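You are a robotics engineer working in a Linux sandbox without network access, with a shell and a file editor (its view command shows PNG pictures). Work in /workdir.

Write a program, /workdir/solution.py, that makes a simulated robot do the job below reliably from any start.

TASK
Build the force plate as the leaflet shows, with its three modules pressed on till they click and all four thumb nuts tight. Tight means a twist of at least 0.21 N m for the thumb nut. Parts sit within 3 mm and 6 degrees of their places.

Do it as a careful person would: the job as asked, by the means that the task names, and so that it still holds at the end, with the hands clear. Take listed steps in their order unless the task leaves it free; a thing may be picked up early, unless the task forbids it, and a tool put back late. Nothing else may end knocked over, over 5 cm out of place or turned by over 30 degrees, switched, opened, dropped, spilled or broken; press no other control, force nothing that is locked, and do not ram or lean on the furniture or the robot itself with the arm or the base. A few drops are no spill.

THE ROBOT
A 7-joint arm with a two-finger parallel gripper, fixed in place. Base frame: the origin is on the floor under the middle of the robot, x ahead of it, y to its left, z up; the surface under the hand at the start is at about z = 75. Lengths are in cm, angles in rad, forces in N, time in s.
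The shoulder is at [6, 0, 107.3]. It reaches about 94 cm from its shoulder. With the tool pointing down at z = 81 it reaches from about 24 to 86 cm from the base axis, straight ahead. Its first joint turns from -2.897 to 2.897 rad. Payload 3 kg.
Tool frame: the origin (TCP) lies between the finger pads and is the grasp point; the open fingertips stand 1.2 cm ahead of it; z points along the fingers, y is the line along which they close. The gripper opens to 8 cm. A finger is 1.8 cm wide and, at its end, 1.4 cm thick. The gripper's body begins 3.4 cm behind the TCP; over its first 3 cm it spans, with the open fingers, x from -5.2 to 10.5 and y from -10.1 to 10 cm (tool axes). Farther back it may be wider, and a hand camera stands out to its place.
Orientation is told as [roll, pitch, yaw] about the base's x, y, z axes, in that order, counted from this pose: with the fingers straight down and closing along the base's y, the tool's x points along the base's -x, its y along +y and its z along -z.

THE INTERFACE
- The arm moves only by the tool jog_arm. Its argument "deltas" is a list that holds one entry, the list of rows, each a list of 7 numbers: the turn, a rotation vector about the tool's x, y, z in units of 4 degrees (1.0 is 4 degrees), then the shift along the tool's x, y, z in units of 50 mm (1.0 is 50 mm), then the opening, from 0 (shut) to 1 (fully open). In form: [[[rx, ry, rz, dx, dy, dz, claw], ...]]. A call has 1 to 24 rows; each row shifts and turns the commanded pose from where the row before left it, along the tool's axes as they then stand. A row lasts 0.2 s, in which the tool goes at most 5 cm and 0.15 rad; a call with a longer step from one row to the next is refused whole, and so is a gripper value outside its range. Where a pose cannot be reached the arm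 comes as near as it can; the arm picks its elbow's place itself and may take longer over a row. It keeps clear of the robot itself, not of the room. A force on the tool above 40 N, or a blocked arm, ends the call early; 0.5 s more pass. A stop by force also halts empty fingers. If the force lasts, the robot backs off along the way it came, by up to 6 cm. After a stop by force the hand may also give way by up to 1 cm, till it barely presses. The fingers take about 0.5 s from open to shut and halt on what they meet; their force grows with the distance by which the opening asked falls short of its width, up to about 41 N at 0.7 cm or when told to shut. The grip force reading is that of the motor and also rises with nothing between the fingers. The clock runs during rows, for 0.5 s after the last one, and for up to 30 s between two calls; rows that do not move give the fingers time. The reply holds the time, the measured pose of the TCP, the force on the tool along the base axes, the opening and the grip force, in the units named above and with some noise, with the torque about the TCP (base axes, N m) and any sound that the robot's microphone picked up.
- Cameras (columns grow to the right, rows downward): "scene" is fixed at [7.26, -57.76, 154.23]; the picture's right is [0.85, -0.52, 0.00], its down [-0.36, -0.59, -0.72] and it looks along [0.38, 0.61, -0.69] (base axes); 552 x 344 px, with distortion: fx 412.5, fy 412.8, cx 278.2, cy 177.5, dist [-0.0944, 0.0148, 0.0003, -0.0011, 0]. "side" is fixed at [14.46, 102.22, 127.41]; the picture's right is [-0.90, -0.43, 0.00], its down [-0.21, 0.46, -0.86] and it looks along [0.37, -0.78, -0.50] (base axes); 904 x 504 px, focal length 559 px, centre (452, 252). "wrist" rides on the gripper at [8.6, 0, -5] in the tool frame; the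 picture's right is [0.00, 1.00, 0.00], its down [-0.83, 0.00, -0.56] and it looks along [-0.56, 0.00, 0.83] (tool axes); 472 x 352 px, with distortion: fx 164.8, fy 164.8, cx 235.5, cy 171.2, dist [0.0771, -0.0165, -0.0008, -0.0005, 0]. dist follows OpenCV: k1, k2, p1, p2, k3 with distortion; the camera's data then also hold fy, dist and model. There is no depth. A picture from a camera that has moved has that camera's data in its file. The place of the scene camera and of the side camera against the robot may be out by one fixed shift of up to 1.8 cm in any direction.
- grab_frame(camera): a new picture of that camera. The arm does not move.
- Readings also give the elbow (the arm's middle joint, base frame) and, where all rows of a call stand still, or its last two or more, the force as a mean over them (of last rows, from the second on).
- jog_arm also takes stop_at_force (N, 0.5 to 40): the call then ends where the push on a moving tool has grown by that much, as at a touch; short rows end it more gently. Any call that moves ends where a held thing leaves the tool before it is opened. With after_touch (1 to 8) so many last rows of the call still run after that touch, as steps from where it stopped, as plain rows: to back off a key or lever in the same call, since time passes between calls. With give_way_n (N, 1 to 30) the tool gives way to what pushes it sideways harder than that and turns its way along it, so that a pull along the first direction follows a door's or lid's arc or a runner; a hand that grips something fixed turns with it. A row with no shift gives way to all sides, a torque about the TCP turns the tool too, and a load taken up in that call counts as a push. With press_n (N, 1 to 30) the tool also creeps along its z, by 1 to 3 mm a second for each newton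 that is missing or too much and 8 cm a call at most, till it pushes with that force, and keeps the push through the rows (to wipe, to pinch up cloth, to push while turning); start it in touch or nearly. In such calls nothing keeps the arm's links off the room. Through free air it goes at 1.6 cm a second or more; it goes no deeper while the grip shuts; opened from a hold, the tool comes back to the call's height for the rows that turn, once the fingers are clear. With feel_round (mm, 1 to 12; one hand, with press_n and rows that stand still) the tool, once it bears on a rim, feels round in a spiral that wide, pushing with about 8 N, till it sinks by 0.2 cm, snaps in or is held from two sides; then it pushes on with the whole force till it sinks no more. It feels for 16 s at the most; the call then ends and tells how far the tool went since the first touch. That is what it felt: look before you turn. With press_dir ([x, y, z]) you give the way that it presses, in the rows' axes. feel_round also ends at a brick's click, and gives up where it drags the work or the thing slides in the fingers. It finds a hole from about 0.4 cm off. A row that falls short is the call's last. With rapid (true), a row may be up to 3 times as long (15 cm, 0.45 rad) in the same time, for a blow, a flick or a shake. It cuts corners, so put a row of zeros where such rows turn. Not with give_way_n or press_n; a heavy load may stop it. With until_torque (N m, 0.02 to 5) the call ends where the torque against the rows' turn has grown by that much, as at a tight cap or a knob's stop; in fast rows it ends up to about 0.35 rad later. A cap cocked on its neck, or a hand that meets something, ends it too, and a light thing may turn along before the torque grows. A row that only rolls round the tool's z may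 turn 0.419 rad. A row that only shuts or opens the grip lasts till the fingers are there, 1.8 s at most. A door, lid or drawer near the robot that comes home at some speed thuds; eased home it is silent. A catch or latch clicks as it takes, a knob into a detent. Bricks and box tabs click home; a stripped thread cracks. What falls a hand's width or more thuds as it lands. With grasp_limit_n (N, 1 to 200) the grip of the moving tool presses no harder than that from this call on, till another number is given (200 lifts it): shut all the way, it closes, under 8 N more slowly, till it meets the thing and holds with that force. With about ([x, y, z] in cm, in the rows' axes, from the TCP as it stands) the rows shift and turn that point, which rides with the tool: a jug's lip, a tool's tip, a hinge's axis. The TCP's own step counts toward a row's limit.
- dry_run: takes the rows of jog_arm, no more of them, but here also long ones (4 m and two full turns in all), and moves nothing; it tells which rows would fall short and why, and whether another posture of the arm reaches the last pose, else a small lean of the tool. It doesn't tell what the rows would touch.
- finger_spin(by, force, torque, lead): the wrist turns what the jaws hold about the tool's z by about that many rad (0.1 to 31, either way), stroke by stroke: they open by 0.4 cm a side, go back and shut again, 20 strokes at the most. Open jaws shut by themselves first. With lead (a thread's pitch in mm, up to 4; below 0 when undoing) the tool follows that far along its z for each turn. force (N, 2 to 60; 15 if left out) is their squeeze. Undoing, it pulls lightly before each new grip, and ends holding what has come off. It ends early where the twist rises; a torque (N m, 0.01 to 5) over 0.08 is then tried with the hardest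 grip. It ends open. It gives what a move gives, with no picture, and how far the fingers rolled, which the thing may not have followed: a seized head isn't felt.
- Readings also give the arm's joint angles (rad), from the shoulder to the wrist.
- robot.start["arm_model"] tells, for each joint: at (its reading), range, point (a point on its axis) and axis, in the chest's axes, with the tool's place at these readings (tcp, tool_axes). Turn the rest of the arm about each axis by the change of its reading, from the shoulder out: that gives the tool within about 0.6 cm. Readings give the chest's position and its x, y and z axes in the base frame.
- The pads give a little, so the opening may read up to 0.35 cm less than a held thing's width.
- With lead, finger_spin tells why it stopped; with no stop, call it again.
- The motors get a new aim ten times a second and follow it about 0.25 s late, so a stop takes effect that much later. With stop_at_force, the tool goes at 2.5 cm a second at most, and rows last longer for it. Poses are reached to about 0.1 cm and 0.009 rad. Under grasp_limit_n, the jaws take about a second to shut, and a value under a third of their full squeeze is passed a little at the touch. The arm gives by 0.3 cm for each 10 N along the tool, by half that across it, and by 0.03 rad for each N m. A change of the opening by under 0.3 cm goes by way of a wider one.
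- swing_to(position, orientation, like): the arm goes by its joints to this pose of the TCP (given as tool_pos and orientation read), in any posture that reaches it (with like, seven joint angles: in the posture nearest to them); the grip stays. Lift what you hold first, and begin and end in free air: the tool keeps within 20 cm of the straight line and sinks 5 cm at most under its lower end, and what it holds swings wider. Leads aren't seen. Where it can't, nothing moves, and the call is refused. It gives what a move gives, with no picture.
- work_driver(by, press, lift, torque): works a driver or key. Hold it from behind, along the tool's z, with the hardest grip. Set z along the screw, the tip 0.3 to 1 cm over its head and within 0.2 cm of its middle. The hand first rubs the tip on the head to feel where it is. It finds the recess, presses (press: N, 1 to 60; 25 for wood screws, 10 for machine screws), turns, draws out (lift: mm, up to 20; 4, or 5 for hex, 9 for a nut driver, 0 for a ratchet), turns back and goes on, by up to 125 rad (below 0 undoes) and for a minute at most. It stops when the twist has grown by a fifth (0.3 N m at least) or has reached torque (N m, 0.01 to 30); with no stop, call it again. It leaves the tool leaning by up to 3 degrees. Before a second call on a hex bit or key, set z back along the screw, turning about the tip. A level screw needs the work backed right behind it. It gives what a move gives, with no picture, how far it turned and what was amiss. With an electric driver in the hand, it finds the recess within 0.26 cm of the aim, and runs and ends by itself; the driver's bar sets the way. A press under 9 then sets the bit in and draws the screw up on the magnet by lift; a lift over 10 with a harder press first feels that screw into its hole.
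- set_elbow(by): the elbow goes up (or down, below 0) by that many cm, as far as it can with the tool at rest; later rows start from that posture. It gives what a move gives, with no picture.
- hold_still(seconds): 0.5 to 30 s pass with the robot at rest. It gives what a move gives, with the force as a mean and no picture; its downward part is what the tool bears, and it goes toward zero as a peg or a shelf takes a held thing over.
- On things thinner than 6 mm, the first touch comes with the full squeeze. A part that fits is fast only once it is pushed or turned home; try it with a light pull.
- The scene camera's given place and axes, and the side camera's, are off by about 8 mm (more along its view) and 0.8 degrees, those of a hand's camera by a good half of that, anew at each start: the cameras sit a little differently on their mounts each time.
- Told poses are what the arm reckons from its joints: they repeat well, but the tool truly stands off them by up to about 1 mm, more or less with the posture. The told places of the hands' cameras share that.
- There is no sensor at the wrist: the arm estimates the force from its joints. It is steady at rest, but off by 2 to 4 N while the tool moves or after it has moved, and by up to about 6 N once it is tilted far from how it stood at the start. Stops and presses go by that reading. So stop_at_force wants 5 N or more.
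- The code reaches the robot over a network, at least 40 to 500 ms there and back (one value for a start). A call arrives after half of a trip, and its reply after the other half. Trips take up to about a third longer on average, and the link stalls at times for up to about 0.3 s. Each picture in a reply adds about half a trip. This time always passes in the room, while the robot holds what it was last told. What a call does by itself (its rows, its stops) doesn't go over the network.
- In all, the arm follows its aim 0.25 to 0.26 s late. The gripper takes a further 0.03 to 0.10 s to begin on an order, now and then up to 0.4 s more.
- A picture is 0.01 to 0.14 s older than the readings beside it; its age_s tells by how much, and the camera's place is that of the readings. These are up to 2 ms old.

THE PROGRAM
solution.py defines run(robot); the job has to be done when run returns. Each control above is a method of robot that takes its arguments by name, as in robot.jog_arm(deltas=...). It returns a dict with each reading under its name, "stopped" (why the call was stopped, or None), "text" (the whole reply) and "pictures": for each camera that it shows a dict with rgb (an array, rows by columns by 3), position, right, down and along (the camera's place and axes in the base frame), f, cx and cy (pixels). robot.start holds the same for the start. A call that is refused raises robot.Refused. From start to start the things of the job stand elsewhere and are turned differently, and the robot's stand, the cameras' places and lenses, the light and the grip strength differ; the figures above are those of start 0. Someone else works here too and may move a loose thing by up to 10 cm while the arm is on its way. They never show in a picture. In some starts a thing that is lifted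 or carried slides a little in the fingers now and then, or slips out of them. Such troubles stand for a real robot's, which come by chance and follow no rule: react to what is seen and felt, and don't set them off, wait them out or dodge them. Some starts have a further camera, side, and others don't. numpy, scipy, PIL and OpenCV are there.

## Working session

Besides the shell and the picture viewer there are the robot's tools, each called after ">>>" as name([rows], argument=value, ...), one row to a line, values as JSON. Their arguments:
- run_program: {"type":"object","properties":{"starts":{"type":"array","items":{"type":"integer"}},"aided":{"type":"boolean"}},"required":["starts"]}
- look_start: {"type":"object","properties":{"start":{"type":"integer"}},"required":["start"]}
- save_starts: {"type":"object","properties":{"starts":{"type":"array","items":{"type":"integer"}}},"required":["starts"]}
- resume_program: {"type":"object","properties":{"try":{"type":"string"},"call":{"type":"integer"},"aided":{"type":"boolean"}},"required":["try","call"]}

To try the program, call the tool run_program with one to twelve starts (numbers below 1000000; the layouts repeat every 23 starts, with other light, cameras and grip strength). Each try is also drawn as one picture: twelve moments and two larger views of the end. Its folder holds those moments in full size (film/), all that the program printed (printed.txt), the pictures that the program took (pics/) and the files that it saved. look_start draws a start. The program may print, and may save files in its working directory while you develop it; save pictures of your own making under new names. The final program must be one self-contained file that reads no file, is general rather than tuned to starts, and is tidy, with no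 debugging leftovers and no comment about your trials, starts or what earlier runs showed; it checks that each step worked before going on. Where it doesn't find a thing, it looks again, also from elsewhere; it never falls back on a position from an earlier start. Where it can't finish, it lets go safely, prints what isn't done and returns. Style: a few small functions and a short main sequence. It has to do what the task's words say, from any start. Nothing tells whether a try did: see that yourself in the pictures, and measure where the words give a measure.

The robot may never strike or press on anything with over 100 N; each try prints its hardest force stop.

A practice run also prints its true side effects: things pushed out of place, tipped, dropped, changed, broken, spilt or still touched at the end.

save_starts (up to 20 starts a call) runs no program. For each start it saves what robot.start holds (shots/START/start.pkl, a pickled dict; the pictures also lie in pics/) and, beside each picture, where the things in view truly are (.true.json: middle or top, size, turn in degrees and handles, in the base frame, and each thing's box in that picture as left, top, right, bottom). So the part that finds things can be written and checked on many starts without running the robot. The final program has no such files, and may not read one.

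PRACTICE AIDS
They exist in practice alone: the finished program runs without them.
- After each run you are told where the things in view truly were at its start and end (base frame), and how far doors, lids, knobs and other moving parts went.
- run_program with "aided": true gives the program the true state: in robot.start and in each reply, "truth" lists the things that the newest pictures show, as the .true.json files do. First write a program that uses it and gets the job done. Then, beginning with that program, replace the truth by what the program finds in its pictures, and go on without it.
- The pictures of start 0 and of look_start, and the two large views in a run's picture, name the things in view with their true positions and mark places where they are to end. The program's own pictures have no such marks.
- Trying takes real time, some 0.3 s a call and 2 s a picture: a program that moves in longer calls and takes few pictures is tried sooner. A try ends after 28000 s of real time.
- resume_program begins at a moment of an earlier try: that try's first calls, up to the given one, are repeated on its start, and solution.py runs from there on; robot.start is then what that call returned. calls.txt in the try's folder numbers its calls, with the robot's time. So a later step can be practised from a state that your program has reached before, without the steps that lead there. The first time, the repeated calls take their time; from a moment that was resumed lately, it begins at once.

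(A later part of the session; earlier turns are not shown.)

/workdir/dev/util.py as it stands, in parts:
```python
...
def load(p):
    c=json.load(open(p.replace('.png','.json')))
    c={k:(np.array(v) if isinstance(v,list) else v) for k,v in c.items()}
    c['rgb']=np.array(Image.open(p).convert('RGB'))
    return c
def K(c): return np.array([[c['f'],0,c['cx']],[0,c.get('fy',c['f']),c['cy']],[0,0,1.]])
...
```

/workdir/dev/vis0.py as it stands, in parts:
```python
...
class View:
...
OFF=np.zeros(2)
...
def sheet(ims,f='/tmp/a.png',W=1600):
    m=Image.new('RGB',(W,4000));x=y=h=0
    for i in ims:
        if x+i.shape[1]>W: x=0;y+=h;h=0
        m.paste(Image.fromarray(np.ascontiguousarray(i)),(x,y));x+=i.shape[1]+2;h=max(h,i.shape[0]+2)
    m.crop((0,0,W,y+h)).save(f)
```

```bash
cd /workdir; ls; ls dev runs
```

```text
dev
pics
runs
shots
solution.py
start0
dev:
cal.pkl
crop.py
geo1.py
geo2.py
lib0.py
lib1.py
mont.py
ortho.py
show.py
util.py
vis0.py

runs:
003_start0
004_start0
004_start23
004_start46
005_start0
006_start0
007_start0
008_start0
009_start0
010_start0
011_start1
011_start12
011_start16
011_start17
011_start18
011_start2
011_start3
011_start4
011_start5
011_start6
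011_start7
011_start8
```

```bash
cd /workdir; cat dev/util.py; echo ------; cat dev/vis0.py; echo ------; cat dev/lib1.py; echo -----; cat dev/show.py; echo ----; tail -70 solution.py
```

```text
import json, pickle, numpy as np, cv2
from PIL import Image
def load(p):
    c=json.load(open(p.replace('.png','.json')))
    c={k:(np.array(v) if isinstance(v,list) else v) for k,v in c.items()}
    c['rgb']=np.array(Image.open(p).convert('RGB'))
    return c
def K(c): return np.array([[c['f'],0,c['cx']],[0,c.get('fy',c['f']),c['cy']],[0,0,1.]])
def Rc(c): return np.array([c['right'],c['down'],c['along']],float).T
def rays(c,uv):
    uv=np.array(uv,float).reshape(-1,1,2)
    n=cv2.undistortPointsIter(uv,K(c),np.array(c.get('dist',np.zeros(5)),float),None,None,(3,50,1e-9)).reshape(-1,2)
    d=np.c_[n,np.ones(len(n))]@Rc(c).T
    return d/np.linalg.norm(d,axis=1,keepdims=True)
def proj(c,P):
    q=(np.array(P,float).reshape(-1,3)-c['position'])@Rc(c)
    return cv2.projectPoints(q,np.zeros(3),np.zeros(3),K(c),np.array(c.get('dist',np.zeros(5)),float))[0].reshape(-1,2)
def onz(c,uv,z):
    d=rays(c,uv); return c['position']+d*((z-c['position'][2])/d[:,2:3])
def tri(obs):
    A=np.zeros((3,3));b=np.zeros(3)
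    for c,uv in obs:
        d=rays(c,uv)[0];M=np.eye(3)-np.outer(d,d);A+=M;b+=M@c['position']
    return np.linalg.solve(A,b)
def truth(s):
    things={}
    for c in ['scene','wrist','side']:
        d=json.load(open(f'/workdir/shots/{s}/pics/000_{c}.true.json'))
        for t in d['things']: things[(t['name'],tuple(t['centre']))]=t
    return list(things.values())
------
import numpy as np, cv2, pickle
from scipy.spatial.transform import Rotation as Rot
from scipy.optimize import least_squares
from PIL import Image
def frame(p=(0,0,0),rv=(0,0,0)):
    T=np.eye(4); T[:3,:3]=Rot.from_rotvec(rv).as_matrix(); T[:3,3]=p; return T
inv=np.linalg.inv
def ap(T,P): return np.asarray(P)@T[:3,:3].T+T[:3,3]
MOUNT=frame((8.63,0,-5.09),(0,-np.radians(34.2),0))@frame(rv=(0,0,np.pi/2))
class Prism:
    def __init__(s,xy,z0,z1,smooth=False,hole=False):
        s.xy=np.array(xy,float);s.z0=z0;s.z1=z1;s.smooth=smooth;s.hole=hole
        d=np.roll(s.xy,-1,0)-s.xy; n=np.c_[d[:,1],-d[:,0],0*d[:,0]]; n/=np.linalg.norm(n,axis=1,keepdims=True)
        s.n=np.vstack([n,[0,0,1],[0,0,-1]]); s.d=np.r_[(n[:,:2]*s.xy).sum(1),z1,-z0]
        k=len(xy);i=np.arange(k);j=(i+1)%k
        s.v=np.vstack([np.c_[s.xy,np.full(k,z1)],np.c_[s.xy,np.full(k,z0)]])
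        s.e=np.vstack([np.c_[i,j,i,0*i+k],np.c_[i+k,j+k,i,0*i+k+1],np.c_[j,j+k,i,j]])
    def hides(s,eye,P,eps=0.03):
        a=s.d-eps-s.n@eye; b=(P-eye)@s.n.T
        with np.errstate(divide='ignore',invalid='ignore'): t=a/b
        return np.where(b<0,t,0).max(1).clip(0)<np.where(b>=0,t,1).min(1).clip(None,1)
def box(a,b,z0,z1,x=0,y=0): return Prism(np.array([[1,1],[-1,1],[-1,-1],[1,-1]])*[a/2,b/2]+[x,y],z0,z1)
def rod(d,z0,z1,x=0,y=0,n=24,hole=False):
    t=np.arange(n)*2*np.pi/n; return Prism(np.c_[np.cos(t),np.sin(t)]*d/2+[x,y],z0,z1,True,hole)
def hole(d,z,x=0,y=0): return rod(d,z-0.001,z,x,y,16,True)
class View:
    def __init__(s,r,c):
        s.c=c; s.told=np.eye(4); s.told[:3,:3]=Rot.from_matrix(np.array([c['right'],c['down'],c['along']]).T).as_matrix(); s.told[:3,3]=c['position']
        s.tool=s.told@inv(MOUNT); s.gap=r['finger_gap']; s.cam=s.told
        s.img=np.sqrt(c['rgb'].astype(np.float32)+4)*16
    def px(s,P,cam=None):
        q=ap(inv(s.cam if cam is None else cam),P); z=np.maximum(q[:,2],0.1);x=q[:,0]/z;y=q[:,1]/z;r=np.minimum(x*x+y*y,4)
        k1,k2,p1,p2,k3=s.c['dist']; g=1+k1*r+k2*r*r
        return np.c_[(x*g+2*p1*x*y+p2*(r+2*x*x))*s.c['f']+s.c['cx'],(y*g+p1*(r+2*y*y)+2*p2*x*y)*s.c['fy']+s.c['cy']]+OFF
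    def fingers(s):
        g=s.gap/2
        return [b for k in(1,-1) for b in (box(2.2,1.8,-1.2,1.4,0,k*(g+.7)),box(2.6,3.2,-6,-1.2,0,k*(g+1.6)))]
OFF=np.zeros(2)
def samples(shape,T,v,step=2.5,fingers=True):
    eye=ap(inv(T),v.cam[:3,3]); out=[]
    for k,p in enumerate(shape):
        vis=p.n@eye>p.d; a,b=vis[p.e[:,2]],vis[p.e[:,3]]; use=a|b; n=len(p.xy)
        if p.smooth: use[2*n:]&=(a^b)[2*n:]
        if p.hole: use[n:]=False; use[:n]=vis[n]
        uv=v.px(ap(T,p.v))
        for i in np.nonzero(use)[0]:
            m=int(np.clip(np.linalg.norm(uv[p.e[i,0]]-uv[p.e[i,1]])/step,1,60))
            out+=[(k,p.e[i,0],p.e[i,1],(j+.5)/m,a[i]^b[i]) for j in range(m)]
    S=np.array(out); P,D=points(shape,S); ok=np.ones(len(S),bool)
    for p in shape:
        if not p.hole: ok&=~p.hides(eye,P)
    W=ap(T,P)
    if fingers:
      for p in v.fingers(): ok&=~p.hides(ap(inv(v.tool),v.cam[:3,3]),ap(inv(v.tool),W))
    uv=v.px(W); ok&=(uv>5).all(1)&(uv<[466,338]).all(1)
    return S[ok]
def points(shape,S):
    V=np.vstack([p.v for p in shape]); o=np.cumsum([0]+[len(p.v) for p in shape])[S[:,0].astype(int)]
    A=V[o+S[:,1].astype(int)];B=V[o+S[:,2].astype(int)]
    return A+(B-A)*S[:,3:4],B-A
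def measure(shape,T,v,reach,fingers=True):
    S=samples(shape,T,v,fingers=fingers)
    if len(S)==0: return None
    P,D=points(shape,S); uv=v.px(ap(T,P)); t=v.px(ap(T,P+D*1e-3))-uv; t/=np.linalg.norm(t,axis=1,keepdims=True)+1e-12; n=np.c_[-t[:,1],t[:,0]]
    d=uv[None]-uv[:,None]; dn=abs((d*n[:,None]).sum(2)); dt=abs((d*t[:,None]).sum(2))
    near=((dn<3)&(dt<1.5)&(dn>0.5*dt+0.2)).any(1)
    o=np.arange(-reach-1,reach+1.01,0.25)
    prof=sum(cv2.remap(v.img,*(uv[:,None]+k*t[:,None]+o[:,None]*n[:,None]).astype(np.float32).transpose(2,0,1),cv2.INTER_CUBIC) for k in(-.7,0,.7))/3
    g=np.linalg.norm(prof[:,6:]-prof[:,:-6],axis=2); o=o[3:-3]
    pk=(g[:,1:-1]>=g[:,2:])&(g[:,1:-1]>g[:,:-2])
    i=(pk*g[:,1:-1]*np.exp(-.5*(o[1:-1]/reach)**2)).argmax(1)+1; r=np.arange(len(S))
    a,b,c=g[r,i-1],g[r,i],g[r,i+1]; off=o[i]+0.125*((a-c)/(a-2*b+c-1e-9)).clip(-1,1)
    ok=pk[r,i-1]&(b>10)&~near
    return S[ok],(uv+n*off[:,None])[ok],n[ok],np.minimum(b[ok]/30,1)
def draw(v,items,sc=4,pad=12,meas=None):
    uv=np.vstack([v.px(ap(T,points(sh,samples(sh,T,v,1.5))[0])) for sh,T in items])
    lo=np.maximum(uv.min(0)-pad,0).astype(int);hi=np.minimum(uv.max(0)+pad,[472,352]).astype(int)
    im=cv2.resize((255*(v.c['rgb'][lo[1]:hi[1],lo[0]:hi[0]]/255)**.7).astype(np.uint8),None,fx=sc,fy=sc,interpolation=cv2.INTER_CUBIC)
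    for u in ((uv-lo+.5)*sc).astype(int): cv2.circle(im,tuple(int(a) for a in u),0 if sc<5 else 1,(255,0,255),-1)
    return im[::-1,::-1]
def sheet(ims,f='/tmp/a.png',W=1600):
    m=Image.new('RGB',(W,4000));x=y=h=0
    for i in ims:
        if x+i.shape[1]>W: x=0;y+=h;h=0
        m.paste(Image.fromarray(np.ascontiguousarray(i)),(x,y));x+=i.shape[1]+2;h=max(h,i.shape[0]+2)
    m.crop((0,0,W,y+h)).save(f)
------
import time
OFF[:]=-.5
DOWN=frame(rv=(0,np.pi,0))
def at(x,y,z,yaw=0): return frame((x,y,z),(0,0,np.radians(yaw)))
def up(T,h): return frame((0,0,h))@T
def lvl(T,z): return up(T,z-T[2,3])
STD={'stopped','text','time_s','tool_pos','orientation','contact_force','torque','finger_gap','grip_force','joint angles','elbow',"joints allow a turn about the tool's z of",'chest position','chest axes','pictures','truth'}
LOG=[]
class Arm:
    def __init__(s,robot):
        s.r=robot;s.last=robot.start
        if 'tool_pos' not in s.last: s.last=robot.hold_still(seconds=.5)
        s.claw=s.last['finger_gap']/8 if s.last['grip_force']<3 else 0;s.aim=s.pose
    @property
    def pose(s): return frame(s.last['tool_pos'],Rot.from_euler('xyz',s.last['orientation']).as_rotvec())@DOWN
    def call(s,name,**kw):
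        t=time.time();L=s.last=getattr(s.r,name)(**kw);kw.pop('deltas',0)
        print(name[:4],kw or '',L['time_s'],L['tool_pos'],L['orientation'],'F',L['contact_force'],'T',L['torque'],'g',L['finger_gap'],L['grip_force'],(L['stopped'] or '').split('; the comm')[0].replace('the force on the tool changed by as much as was asked','FORCE'),{k:v for k,v in L.items() if k not in STD and not k.startswith('stop')} or '','(%.0fs)'%(time.time()-t))
        if L['stopped'] or name!='jog_arm' or 'press_n' in kw or np.linalg.norm((s.aim-s.pose)[:3,3])>.2: s.aim=s.pose
        return L
    def go(s,*goals,speed=20,**kw):
        rows=[]
        for G in goals:
            rv=Rot.from_matrix(s.aim[:3,:3].T@G[:3,:3]).as_rotvec();d=G[:3,3]-s.aim[:3,3];R=s.aim[:3,:3]
            n=int(max(1,np.ceil(np.linalg.norm(d)/speed*5),np.ceil(np.linalg.norm(rv)/.14)))
            for i in range(n):
                rows.append([float(v) for v in(*(rv/n/np.radians(4)),*(R.T@d/n/5),s.claw)]);R=R@Rot.from_rotvec(rv/n).as_matrix()
            s.aim=G
        for i in range(0,len(rows),24):
            L=s.call('jog_arm',deltas=[rows[i:i+24]],**kw)
            if L['stopped']:break
        return L
    def still(s,n,**kw): return s.call('jog_arm',deltas=[[[0,0,0,0,0,0,s.claw]]*n],**kw)
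    def grip(s,w,**kw): s.claw=w/8; return s.still(2,**kw)
    def pic(s):
        L=s.r.grab_frame(camera='wrist');LOG.append(({k:v for k,v in s.last.items() if k!='pictures'},L['pictures']['wrist'],L.get('truth')));s.truth=L.get('truth')
        pickle.dump(LOG,open('log.pkl','wb'))
        v=View(s.last,L['pictures']['wrist']);v.cam=v.told@frame((-0.137,-0.162,0.324),np.radians([-0.134,-0.182,0.126]));print('PIC',len(LOG)-1);return v
    def tr(s,name,near=None):
        T=[t for t in s.truth if t['name'].startswith(name)]
        t=min(T,key=lambda t:np.linalg.norm(np.array(t['centre'])-(s.pose[:3,3] if near is None else near)));print('TRUE',t['name'],t['centre'],t['yaw'],t['tilt'],t['foot_top_z']);return t
def fit(sh,T,V,dof,reaches=(8,5,3,2)):
    for reach in reaches:
        M=[(v,measure(sh,T,v,reach)) for v in V]
        def pose(x):
            q=np.zeros(6);q[dof]=x;return T@frame(q[:3],q[3:]/57.3)
        r=least_squares(lambda x:np.concatenate([((v.px(ap(pose(x),points(sh,S)[0]))-uv)*n).sum(1)*w for v,(S,uv,n,w) in M]),np.zeros(len(dof)),loss='soft_l1',f_scale=reach/5)
        T=pose(r.x)
    return T
def pick(a,G,w,**kw):
    a.claw=w/8;a.go(lvl(a.aim,90),lvl(G,90),up(G,5));a.pic();a.go(G,speed=8);a.grip(0,**kw);a.pic();a.go(lvl(G,90));a.pic()
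B=at(55,15,75,-90)

DECK=[box(25,11.6,0,.6)]+[box(1.1,3,.6,3.2,k*6.35) for k in(1,-1)]+[hole(.9,.6,i*10.5) for i in(1,-1)]+[h for i in(1,-1) for j in(1,-1) for h in(hole(.9,.6,i*10.5,j*4.2),hole(.9,.6,i*3.6,j*3.05))]
NUT=[rod(2.9,.4,1.6),hole(.82,1.6)]
def pr(n,T): print(n,T[:3,3].round(2),Rot.from_matrix(T[:3,:3]).as_euler('xyz',degrees=True).round(2))
def roll(a,by,claw,lead=0,step=.41,**kw):
    n=int(np.ceil(abs(by)/step));pre=[[0,0,0,0,0,0,claw]] if claw!=a.claw else [];a.claw=claw
    a.aim=a.aim@frame((0,0,lead*by),(0,0,by))
    return a.call('jog_arm',deltas=[pre+[[0,0,float(by/n/np.radians(4)),0,0,float(lead*by/n/5),claw]]*n],**kw)
-----
import sys
from vis0 import *
# show.py run scale x0,y0,x1,y1 idx...
L=pickle.load(open(f'/workdir/runs/{sys.argv[1]}/log.pkl','rb'));sc=float(sys.argv[2]);b=[int(v) for v in sys.argv[3].split(',')] if ',' in sys.argv[3] else [0,0,472,352]
ims=[]
for i in sys.argv[4:]:
    im=np.ascontiguousarray(L[int(i)][1]['rgb'][::-1,::-1][b[1]:b[3],b[0]:b[2]])
    im=cv2.resize((255*(im/255)**.75).astype(np.uint8),None,fx=sc,fy=sc,interpolation=cv2.INTER_CUBIC);cv2.putText(im,i,(2,12),0,.45,(255,255,0));ims.append(im)
sheet(ims,W=1500)
----
    def __init__(s,robot):
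        s.r=robot;s.last=robot.start
        if 'tool_pos' not in s.last: s.last=robot.hold_still(seconds=.5)
        s.claw=s.last['finger_gap']/8 if s.last['grip_force']<3 else 0;s.aim=s.pose
    @property
    def pose(s): return frame(s.last['tool_pos'],Rot.from_euler('xyz',s.last['orientation']).as_rotvec())@DOWN
    def call(s,name,**kw):
        t=time.time();L=s.last=getattr(s.r,name)(**kw);kw.pop('deltas',0)
        print(name[:4],kw or '',L['time_s'],L['tool_pos'],L['orientation'],'F',L['contact_force'],'T',L['torque'],'g',L['finger_gap'],L['grip_force'],(L['stopped'] or '').split('; the comm')[0].replace('the force on the tool changed by as much as was asked','FORCE'),{k:v for k,v in L.items() if k not in STD and not k.startswith('stop')} or '','(%.0fs)'%(time.time()-t))
        if L['stopped'] or name!='jog_arm' or 'press_n' in kw or np.linalg.norm((s.aim-s.pose)[:3,3])>.2: s.aim=s.pose
        return L
    def go(s,*goals,speed=20,**kw):
        rows=[]
        for G in goals:
            rv=Rot.from_matrix(s.aim[:3,:3].T@G[:3,:3]).as_rotvec();d=G[:3,3]-s.aim[:3,3];R=s.aim[:3,:3]
            n=int(max(1,np.ceil(np.linalg.norm(d)/speed*5),np.ceil(np.linalg.norm(rv)/.14)))
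            for i in range(n):
                rows.append([float(v) for v in(*(rv/n/np.radians(4)),*(R.T@d/n/5),s.claw)]);R=R@Rot.from_rotvec(rv/n).as_matrix()
            s.aim=G
        for i in range(0,len(rows),24):
            L=s.call('jog_arm',deltas=[rows[i:i+24]],**kw)
            if L['stopped']:break
        return L
    def still(s,n,**kw): return s.call('jog_arm',deltas=[[[0,0,0,0,0,0,s.claw]]*n],**kw)
    def grip(s,w,**kw): s.claw=w/8; return s.still(2,**kw)
    def pic(s):
        L=s.r.grab_frame(camera='wrist');LOG.append(({k:v for k,v in s.last.items() if k!='pictures'},L['pictures']['wrist'],L.get('truth')));s.truth=L.get('truth')
        pickle.dump(LOG,open('log.pkl','wb'))
        v=View(s.last,L['pictures']['wrist']);v.cam=v.told@frame((-0.137,-0.162,0.324),np.radians([-0.134,-0.182,0.126]));print('PIC',len(LOG)-1);return v
    def tr(s,name,near=None):
        T=[t for t in s.truth if t['name'].startswith(name)]
        t=min(T,key=lambda t:np.linalg.norm(np.array(t['centre'])-(s.pose[:3,3] if near is None else near)));print('TRUE',t['name'],t['centre'],t['yaw'],t['tilt'],t['foot_top_z']);return t
def fit(sh,T,V,dof,reaches=(8,5,3,2)):
    for reach in reaches:
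        M=[(v,measure(sh,T,v,reach)) for v in V]
        def pose(x):
            q=np.zeros(6);q[dof]=x;return T@frame(q[:3],q[3:]/57.3)
        r=least_squares(lambda x:np.concatenate([((v.px(ap(pose(x),points(sh,S)[0]))-uv)*n).sum(1)*w for v,(S,uv,n,w) in M]),np.zeros(len(dof)),loss='soft_l1',f_scale=reach/5)
        T=pose(r.x)
    return T
def pick(a,G,w,**kw):
    a.claw=w/8;a.go(lvl(a.aim,90),lvl(G,90),up(G,5));a.pic();a.go(G,speed=8);a.grip(0,**kw);a.pic();a.go(lvl(G,90));a.pic()
B=at(55,15,75,-90)

DECK=[box(25,11.6,0,.6)]+[box(1.1,3,.6,3.2,k*6.35) for k in(1,-1)]+[hole(.9,.6,i*10.5) for i in(1,-1)]+[h for i in(1,-1) for j in(1,-1) for h in(hole(.9,.6,i*10.5,j*4.2),hole(.9,.6,i*3.6,j*3.05))]
NUT=[rod(2.9,.4,1.6),hole(.82,1.6)]
def pr(n,T): print(n,T[:3,3].round(2),Rot.from_matrix(T[:3,:3]).as_euler('xyz',degrees=True).round(2))
def roll(a,by,claw,lead=0,step=.41,**kw):
    n=int(np.ceil(abs(by)/step));pre=[[0,0,0,0,0,0,claw]] if claw!=a.claw else [];a.claw=claw
    a.aim=a.aim@frame((0,0,lead*by),(0,0,by))
    return a.call('jog_arm',deltas=[pre+[[0,0,float(by/n/np.radians(4)),0,0,float(lead*by/n/5),claw]]*n],**kw)
import sys,io
def polar(az,r,z,tw=0): return at(6+r*np.cos(np.radians(az)),r*np.sin(np.radians(az)),z,az+tw)@DOWN
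def run(robot):
    sys.stdout=open('out.txt','w')
    a=Arm(robot);a.truth=robot.start['truth'];b=a.tr('force plate')
    c=np.array(b['centre']);az=np.degrees(np.arctan2(c[1],c[0]-6));rb=np.hypot(c[0]-6,c[1])
    for d in (50,28,6,-16,-38,-60):
        a.go(polar(az+d,42,102));a.pic()
    for d,r in ((-48,45),(-48,65),(-30,60),(-25,45)):
        a.go(polar(az+d,r,92));a.pic()
    for tw,z in((-80,92),(0,89),(90,92),(180,90)):
        G=at(c[0],c[1],z,az+tw)@frame((-(z-84)*.6,0,0))@DOWN
        a.go(G);a.pic()
    a.go(polar(az+20,45,93,60),polar(az+36,62,93));a.pic()
    a.grip(0);a.pic()
    print(robot.dry_run(deltas=[[[0,0,0,-3,0,0,1],[0,0,0,-3,0,0,1]]]))
    print(robot.dry_run(deltas=[[[0,0,0,-1,0,0,1]]]))
    print(robot.dry_run(deltas=[[[0,0,44,0,0,0,1]]]))
    sys.stdout.flush()
```

```bash
cd /workdir/dev; export OMP_NUM_THREADS=1; python show.py 011_start6 1 - 0 1 2 3 4 5 6 7 8 10 11 14; cp /tmp/a.png /tmp/b.png; python show.py 011_start12 1 - 0 1 2 3 4 5 6 7 8 10 11 14; cat mont.py; cat ortho.py
```

```text
import sys
from PIL import Image, ImageDraw
# usage: mont.py out cols scale rot files...
out,cols,sc,rot=sys.argv[1],int(sys.argv[2]),float(sys.argv[3]),int(sys.argv[4])
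ims=[Image.open(f).convert('RGB').rotate(rot) for f in sys.argv[5:]]
W,H=int(max(i.width for i in ims)*sc),int(max(i.height for i in ims)*sc)
m=Image.new('RGB',(W*cols,H*((len(ims)+cols-1)//cols)))
for k,i in enumerate(ims):
    m.paste(i.resize((int(i.width*sc),int(i.height*sc)),Image.LANCZOS),((k%cols)*W,(k//cols)*H))
    ImageDraw.Draw(m).text(((k%cols)*W+3,(k//cols)*H+3),sys.argv[5+k].split('/')[-1][:-4],fill=(255,255,0))
m.save(out)
from util import *
def ortho(c,cen,half,z,res=0.03):
    n=[int(2*h/res) for h in half]
    X,Y=np.meshgrid(cen[0]+half[0]-np.arange(n[0])*res,cen[1]+half[1]-np.arange(n[1])*res,indexing='ij')
    uv=proj(c,np.c_[X.ravel(),Y.ravel(),np.full(X.size,z)]).reshape(*X.shape,2).astype(np.float32)
    im=cv2.remap(c['rgb'],uv[...,0],uv[...,1],cv2.INTER_CUBIC)
    im=(255*(im/255)**0.7).astype(np.uint8)
    for k in range(-int(half[1]),int(half[1])+1):
        u=int((half[1]-k)/res); cv2.putText(im,str(k),(u-5,10),0,0.35,(255,0,0))
        for j in range(-int(half[0]),int(half[0])+1):
            v=int((half[0]-j)/res); cv2.circle(im,(u,v),1,(255,0,0),-1)
            if k==0: cv2.putText(im,str(j),(0,v+4),0,0.35,(255,0,0))
    return im
if __name__=='__main__':
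    L=pickle.load(open('../runs/004_start46/log.pkl','rb'))
    print(L[0][0]['tool_pos'],L[0][0]['orientation'],{k:v for k,v in L[0][1].items() if k!='rgb'})
    from scipy.spatial.transform import Rotation as Rot
    for r,c in L[:10]:
        R=Rot.from_euler('xyz',r['orientation']).as_matrix()@np.diag([-1,1,-1.])
        print((R.T@(c['position']-r['tool_pos'])).round(2),Rot.from_matrix(R.T@Rc(c)).as_euler('zyx',degrees=True).round(2), (R.T@c['along']).round(4))
    Image.fromarray(np.hstack([ortho(L[i][1],(55,15),(11,15),76,0.035) for i in (1,6)])).save('/tmp/a.png')
```

View /tmp/b.png

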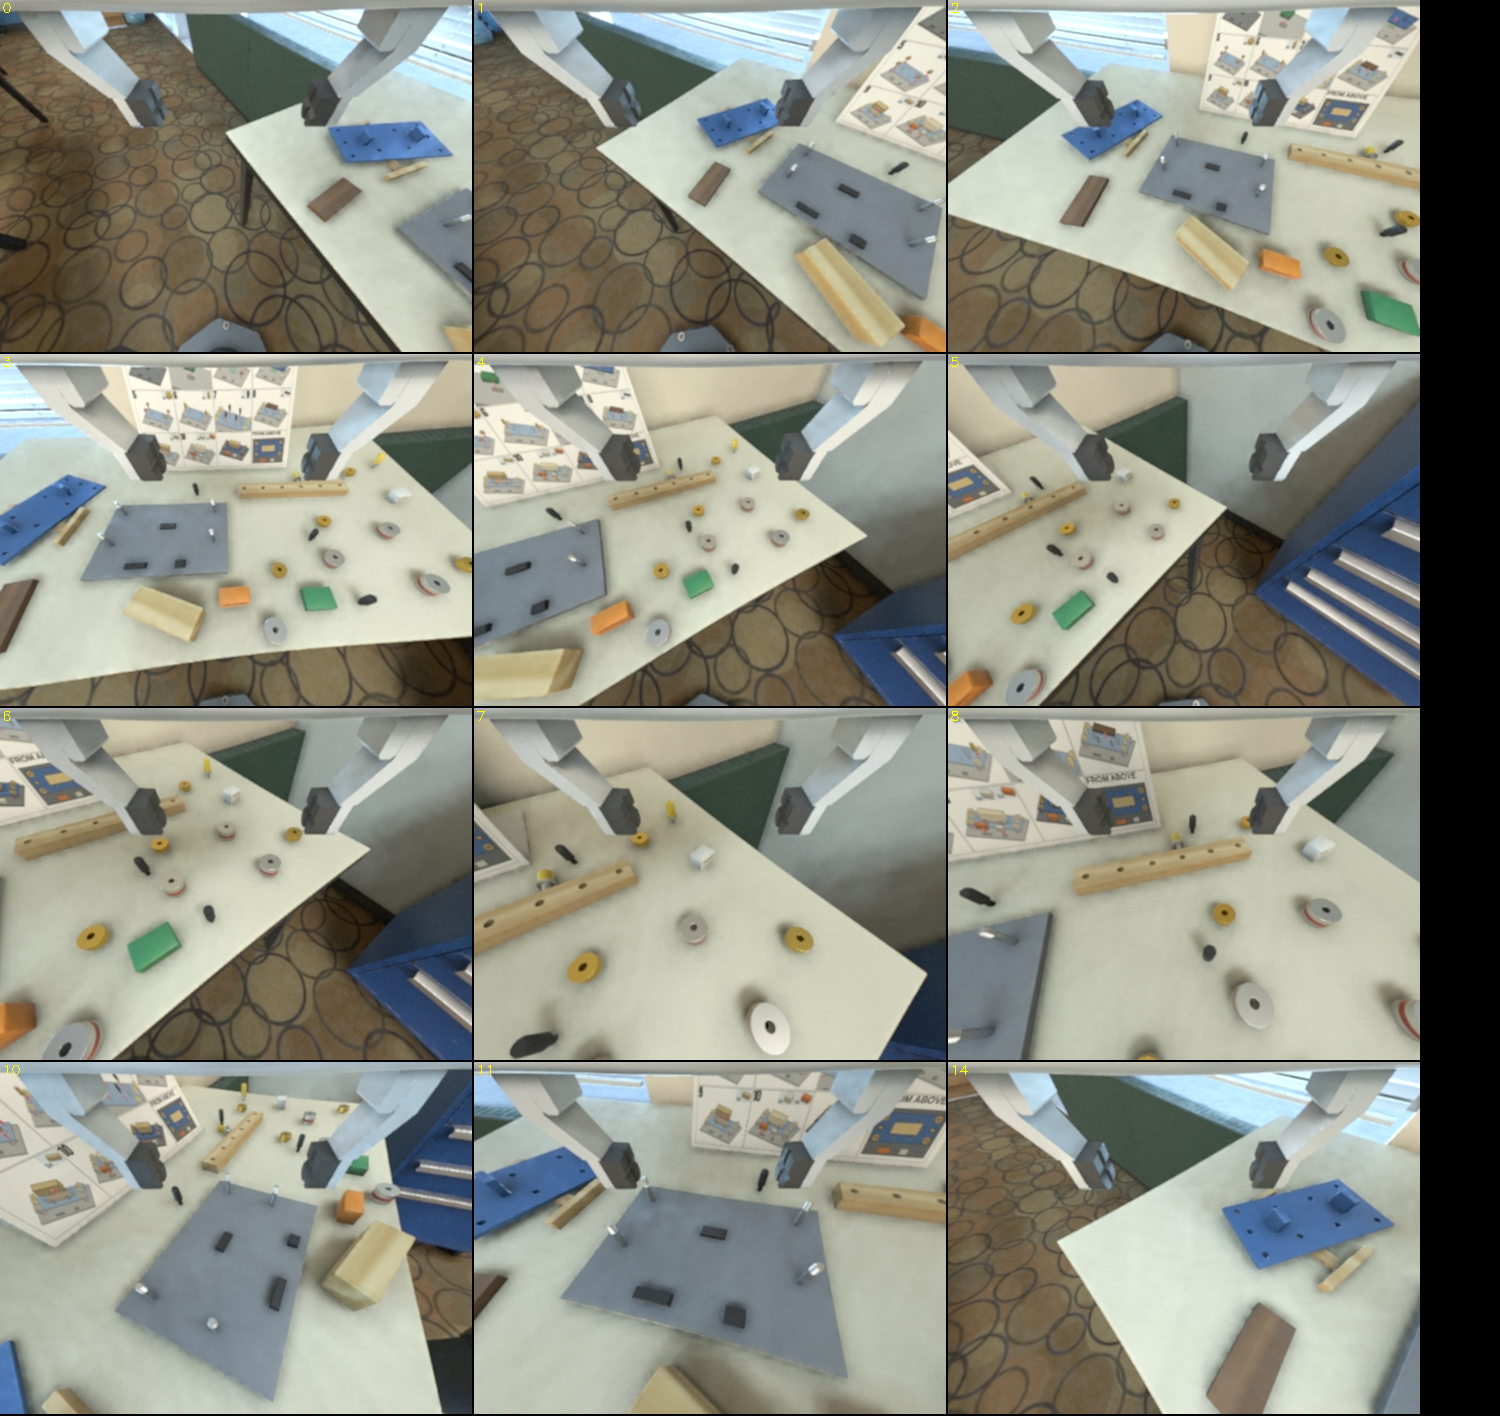

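View /tmp/a.png

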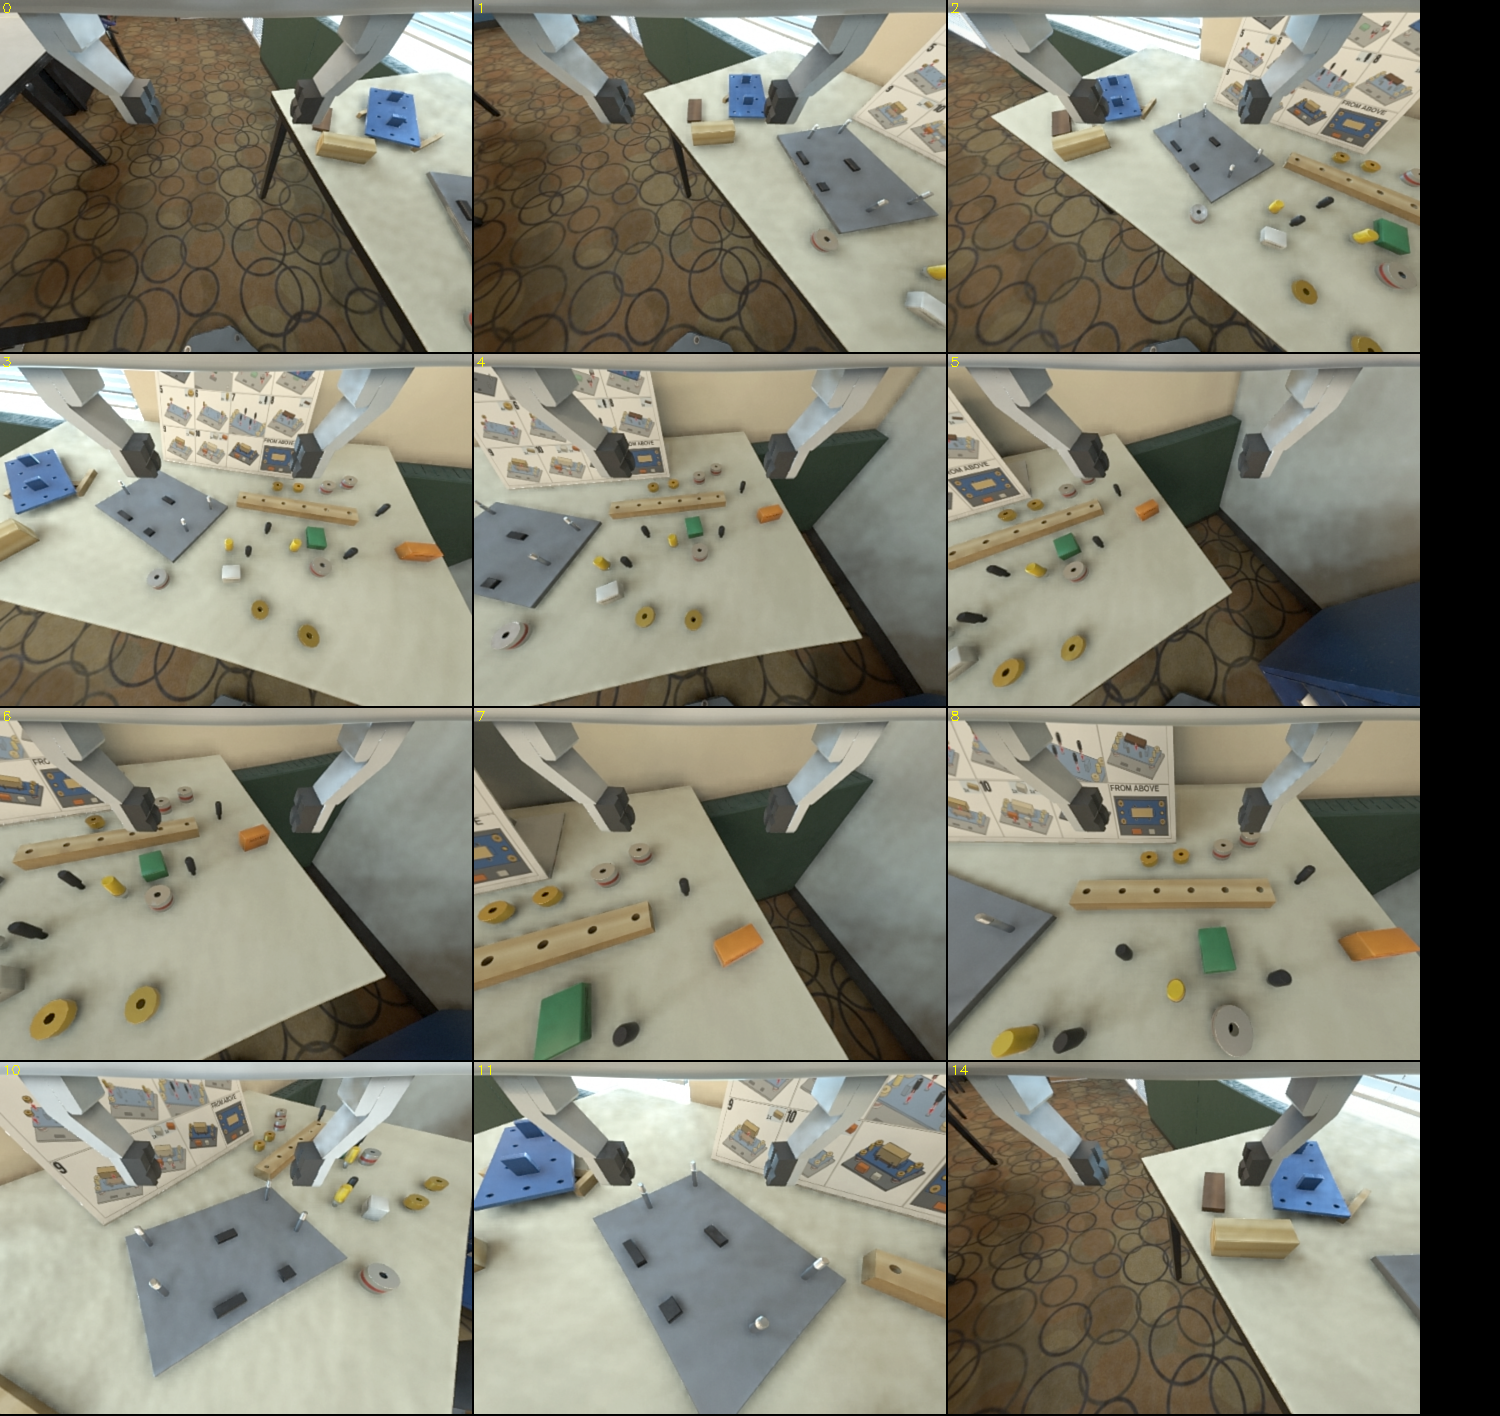

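View /workdir/start0/pics/000_scene.png

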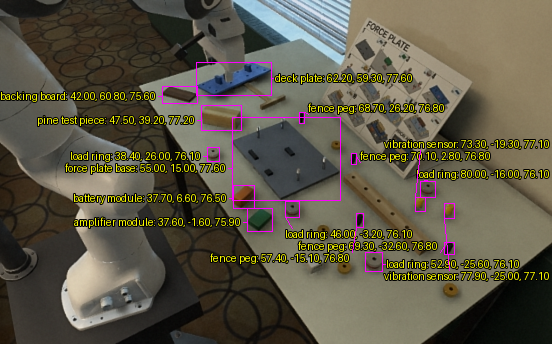

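```bash
cd /workdir/dev; export OMP_NUM_THREADS=1; cat > col1.py <<'E'
from vis0 import *
import glob,sys
OFF[:]=-.5
import util
def rays(c):
    u,v=np.meshgrid(np.arange(472)+.5,np.arange(352)+.5)
    n=cv2.undistortPointsIter(np.c_[u.ravel(),v.ravel()][:,None],util.K(c),np.array(c['dist'],float),None,None,(3,30,1e-9))[:,0]
    return np.c_[n,np.ones(len(n))].reshape(352,472,3)
R=None
def norm(v):
    global R
    if R is None:R=rays(v.c)
    d=R@v.cam[:3,:3].T;t=(75-v.cam[2,3])/np.minimum(d[...,2],-1e-3);G=v.cam[:3,3]+d*t[...,None]
    near=np.hypot(G[...,0]-6,G[...,1])<90
    L=np.log(cv2.GaussianBlur(v.c['rgb'].astype(np.float32),(0,0),.6)+8)
    F=np.dstack([L[...,1],L[...,0]-L[...,1],L[...,2]-L[...,1]])
    flat=cv2.morphologyEx(L,cv2.MORPH_GRADIENT,np.ones((5,5))).max(2)<.08
    m=near&flat&(abs(F[...,1])<.12)&(abs(F[...,2]+.1)<.2)
    m&=F[...,0]>np.percentile(F[m][:,0],90)-.25
    ref=np.median(F[m],0)
    for tol in([.25,.03,.05],[.12,.025,.04]):
        m=near&flat&(abs(F-ref)<tol).all(2);w=m.astype(np.float32)[...,None]
        ref=(cv2.GaussianBlur(F*w,(0,0),25)+1e-3*np.median(F[m],0))/(cv2.GaussianBlur(w,(0,0),25)[...,None]+1e-3)
    return F-ref,m,np.median(F[m],0)
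if __name__=='__main__':
  ims=[]
  for a in sys.argv[1:]:
    s,i=a.split(':');L=pickle.load(open(f'../runs/011_start{s}/log.pkl','rb'));v=View(*L[int(i)][:2]);F,m,ref=norm(v);print(a,ref.round(3))
    ims+=[v.c['rgb'][::-1,::-1],np.dstack([128+F[...,1]*900,128+0*F[...,0]+m*25,128+F[...,2]*600]).clip(0,255).astype(np.uint8)[::-1,::-1],np.dstack([180+F[...,0]*150]*3).clip(0,255).astype(np.uint8)[::-1,::-1]]
  sheet(ims,W=1430)
E
python col1.py 6:3 12:3 1:3 7:4
```

```text
6:3 [ 5.349 -0.017 -0.132]
12:3 [ 5.199 -0.    -0.156]
1:3 [ 5.107  0.007 -0.2  ]
7:4 [ 5.10e+00  3.00e-03 -1.67e-01]
```

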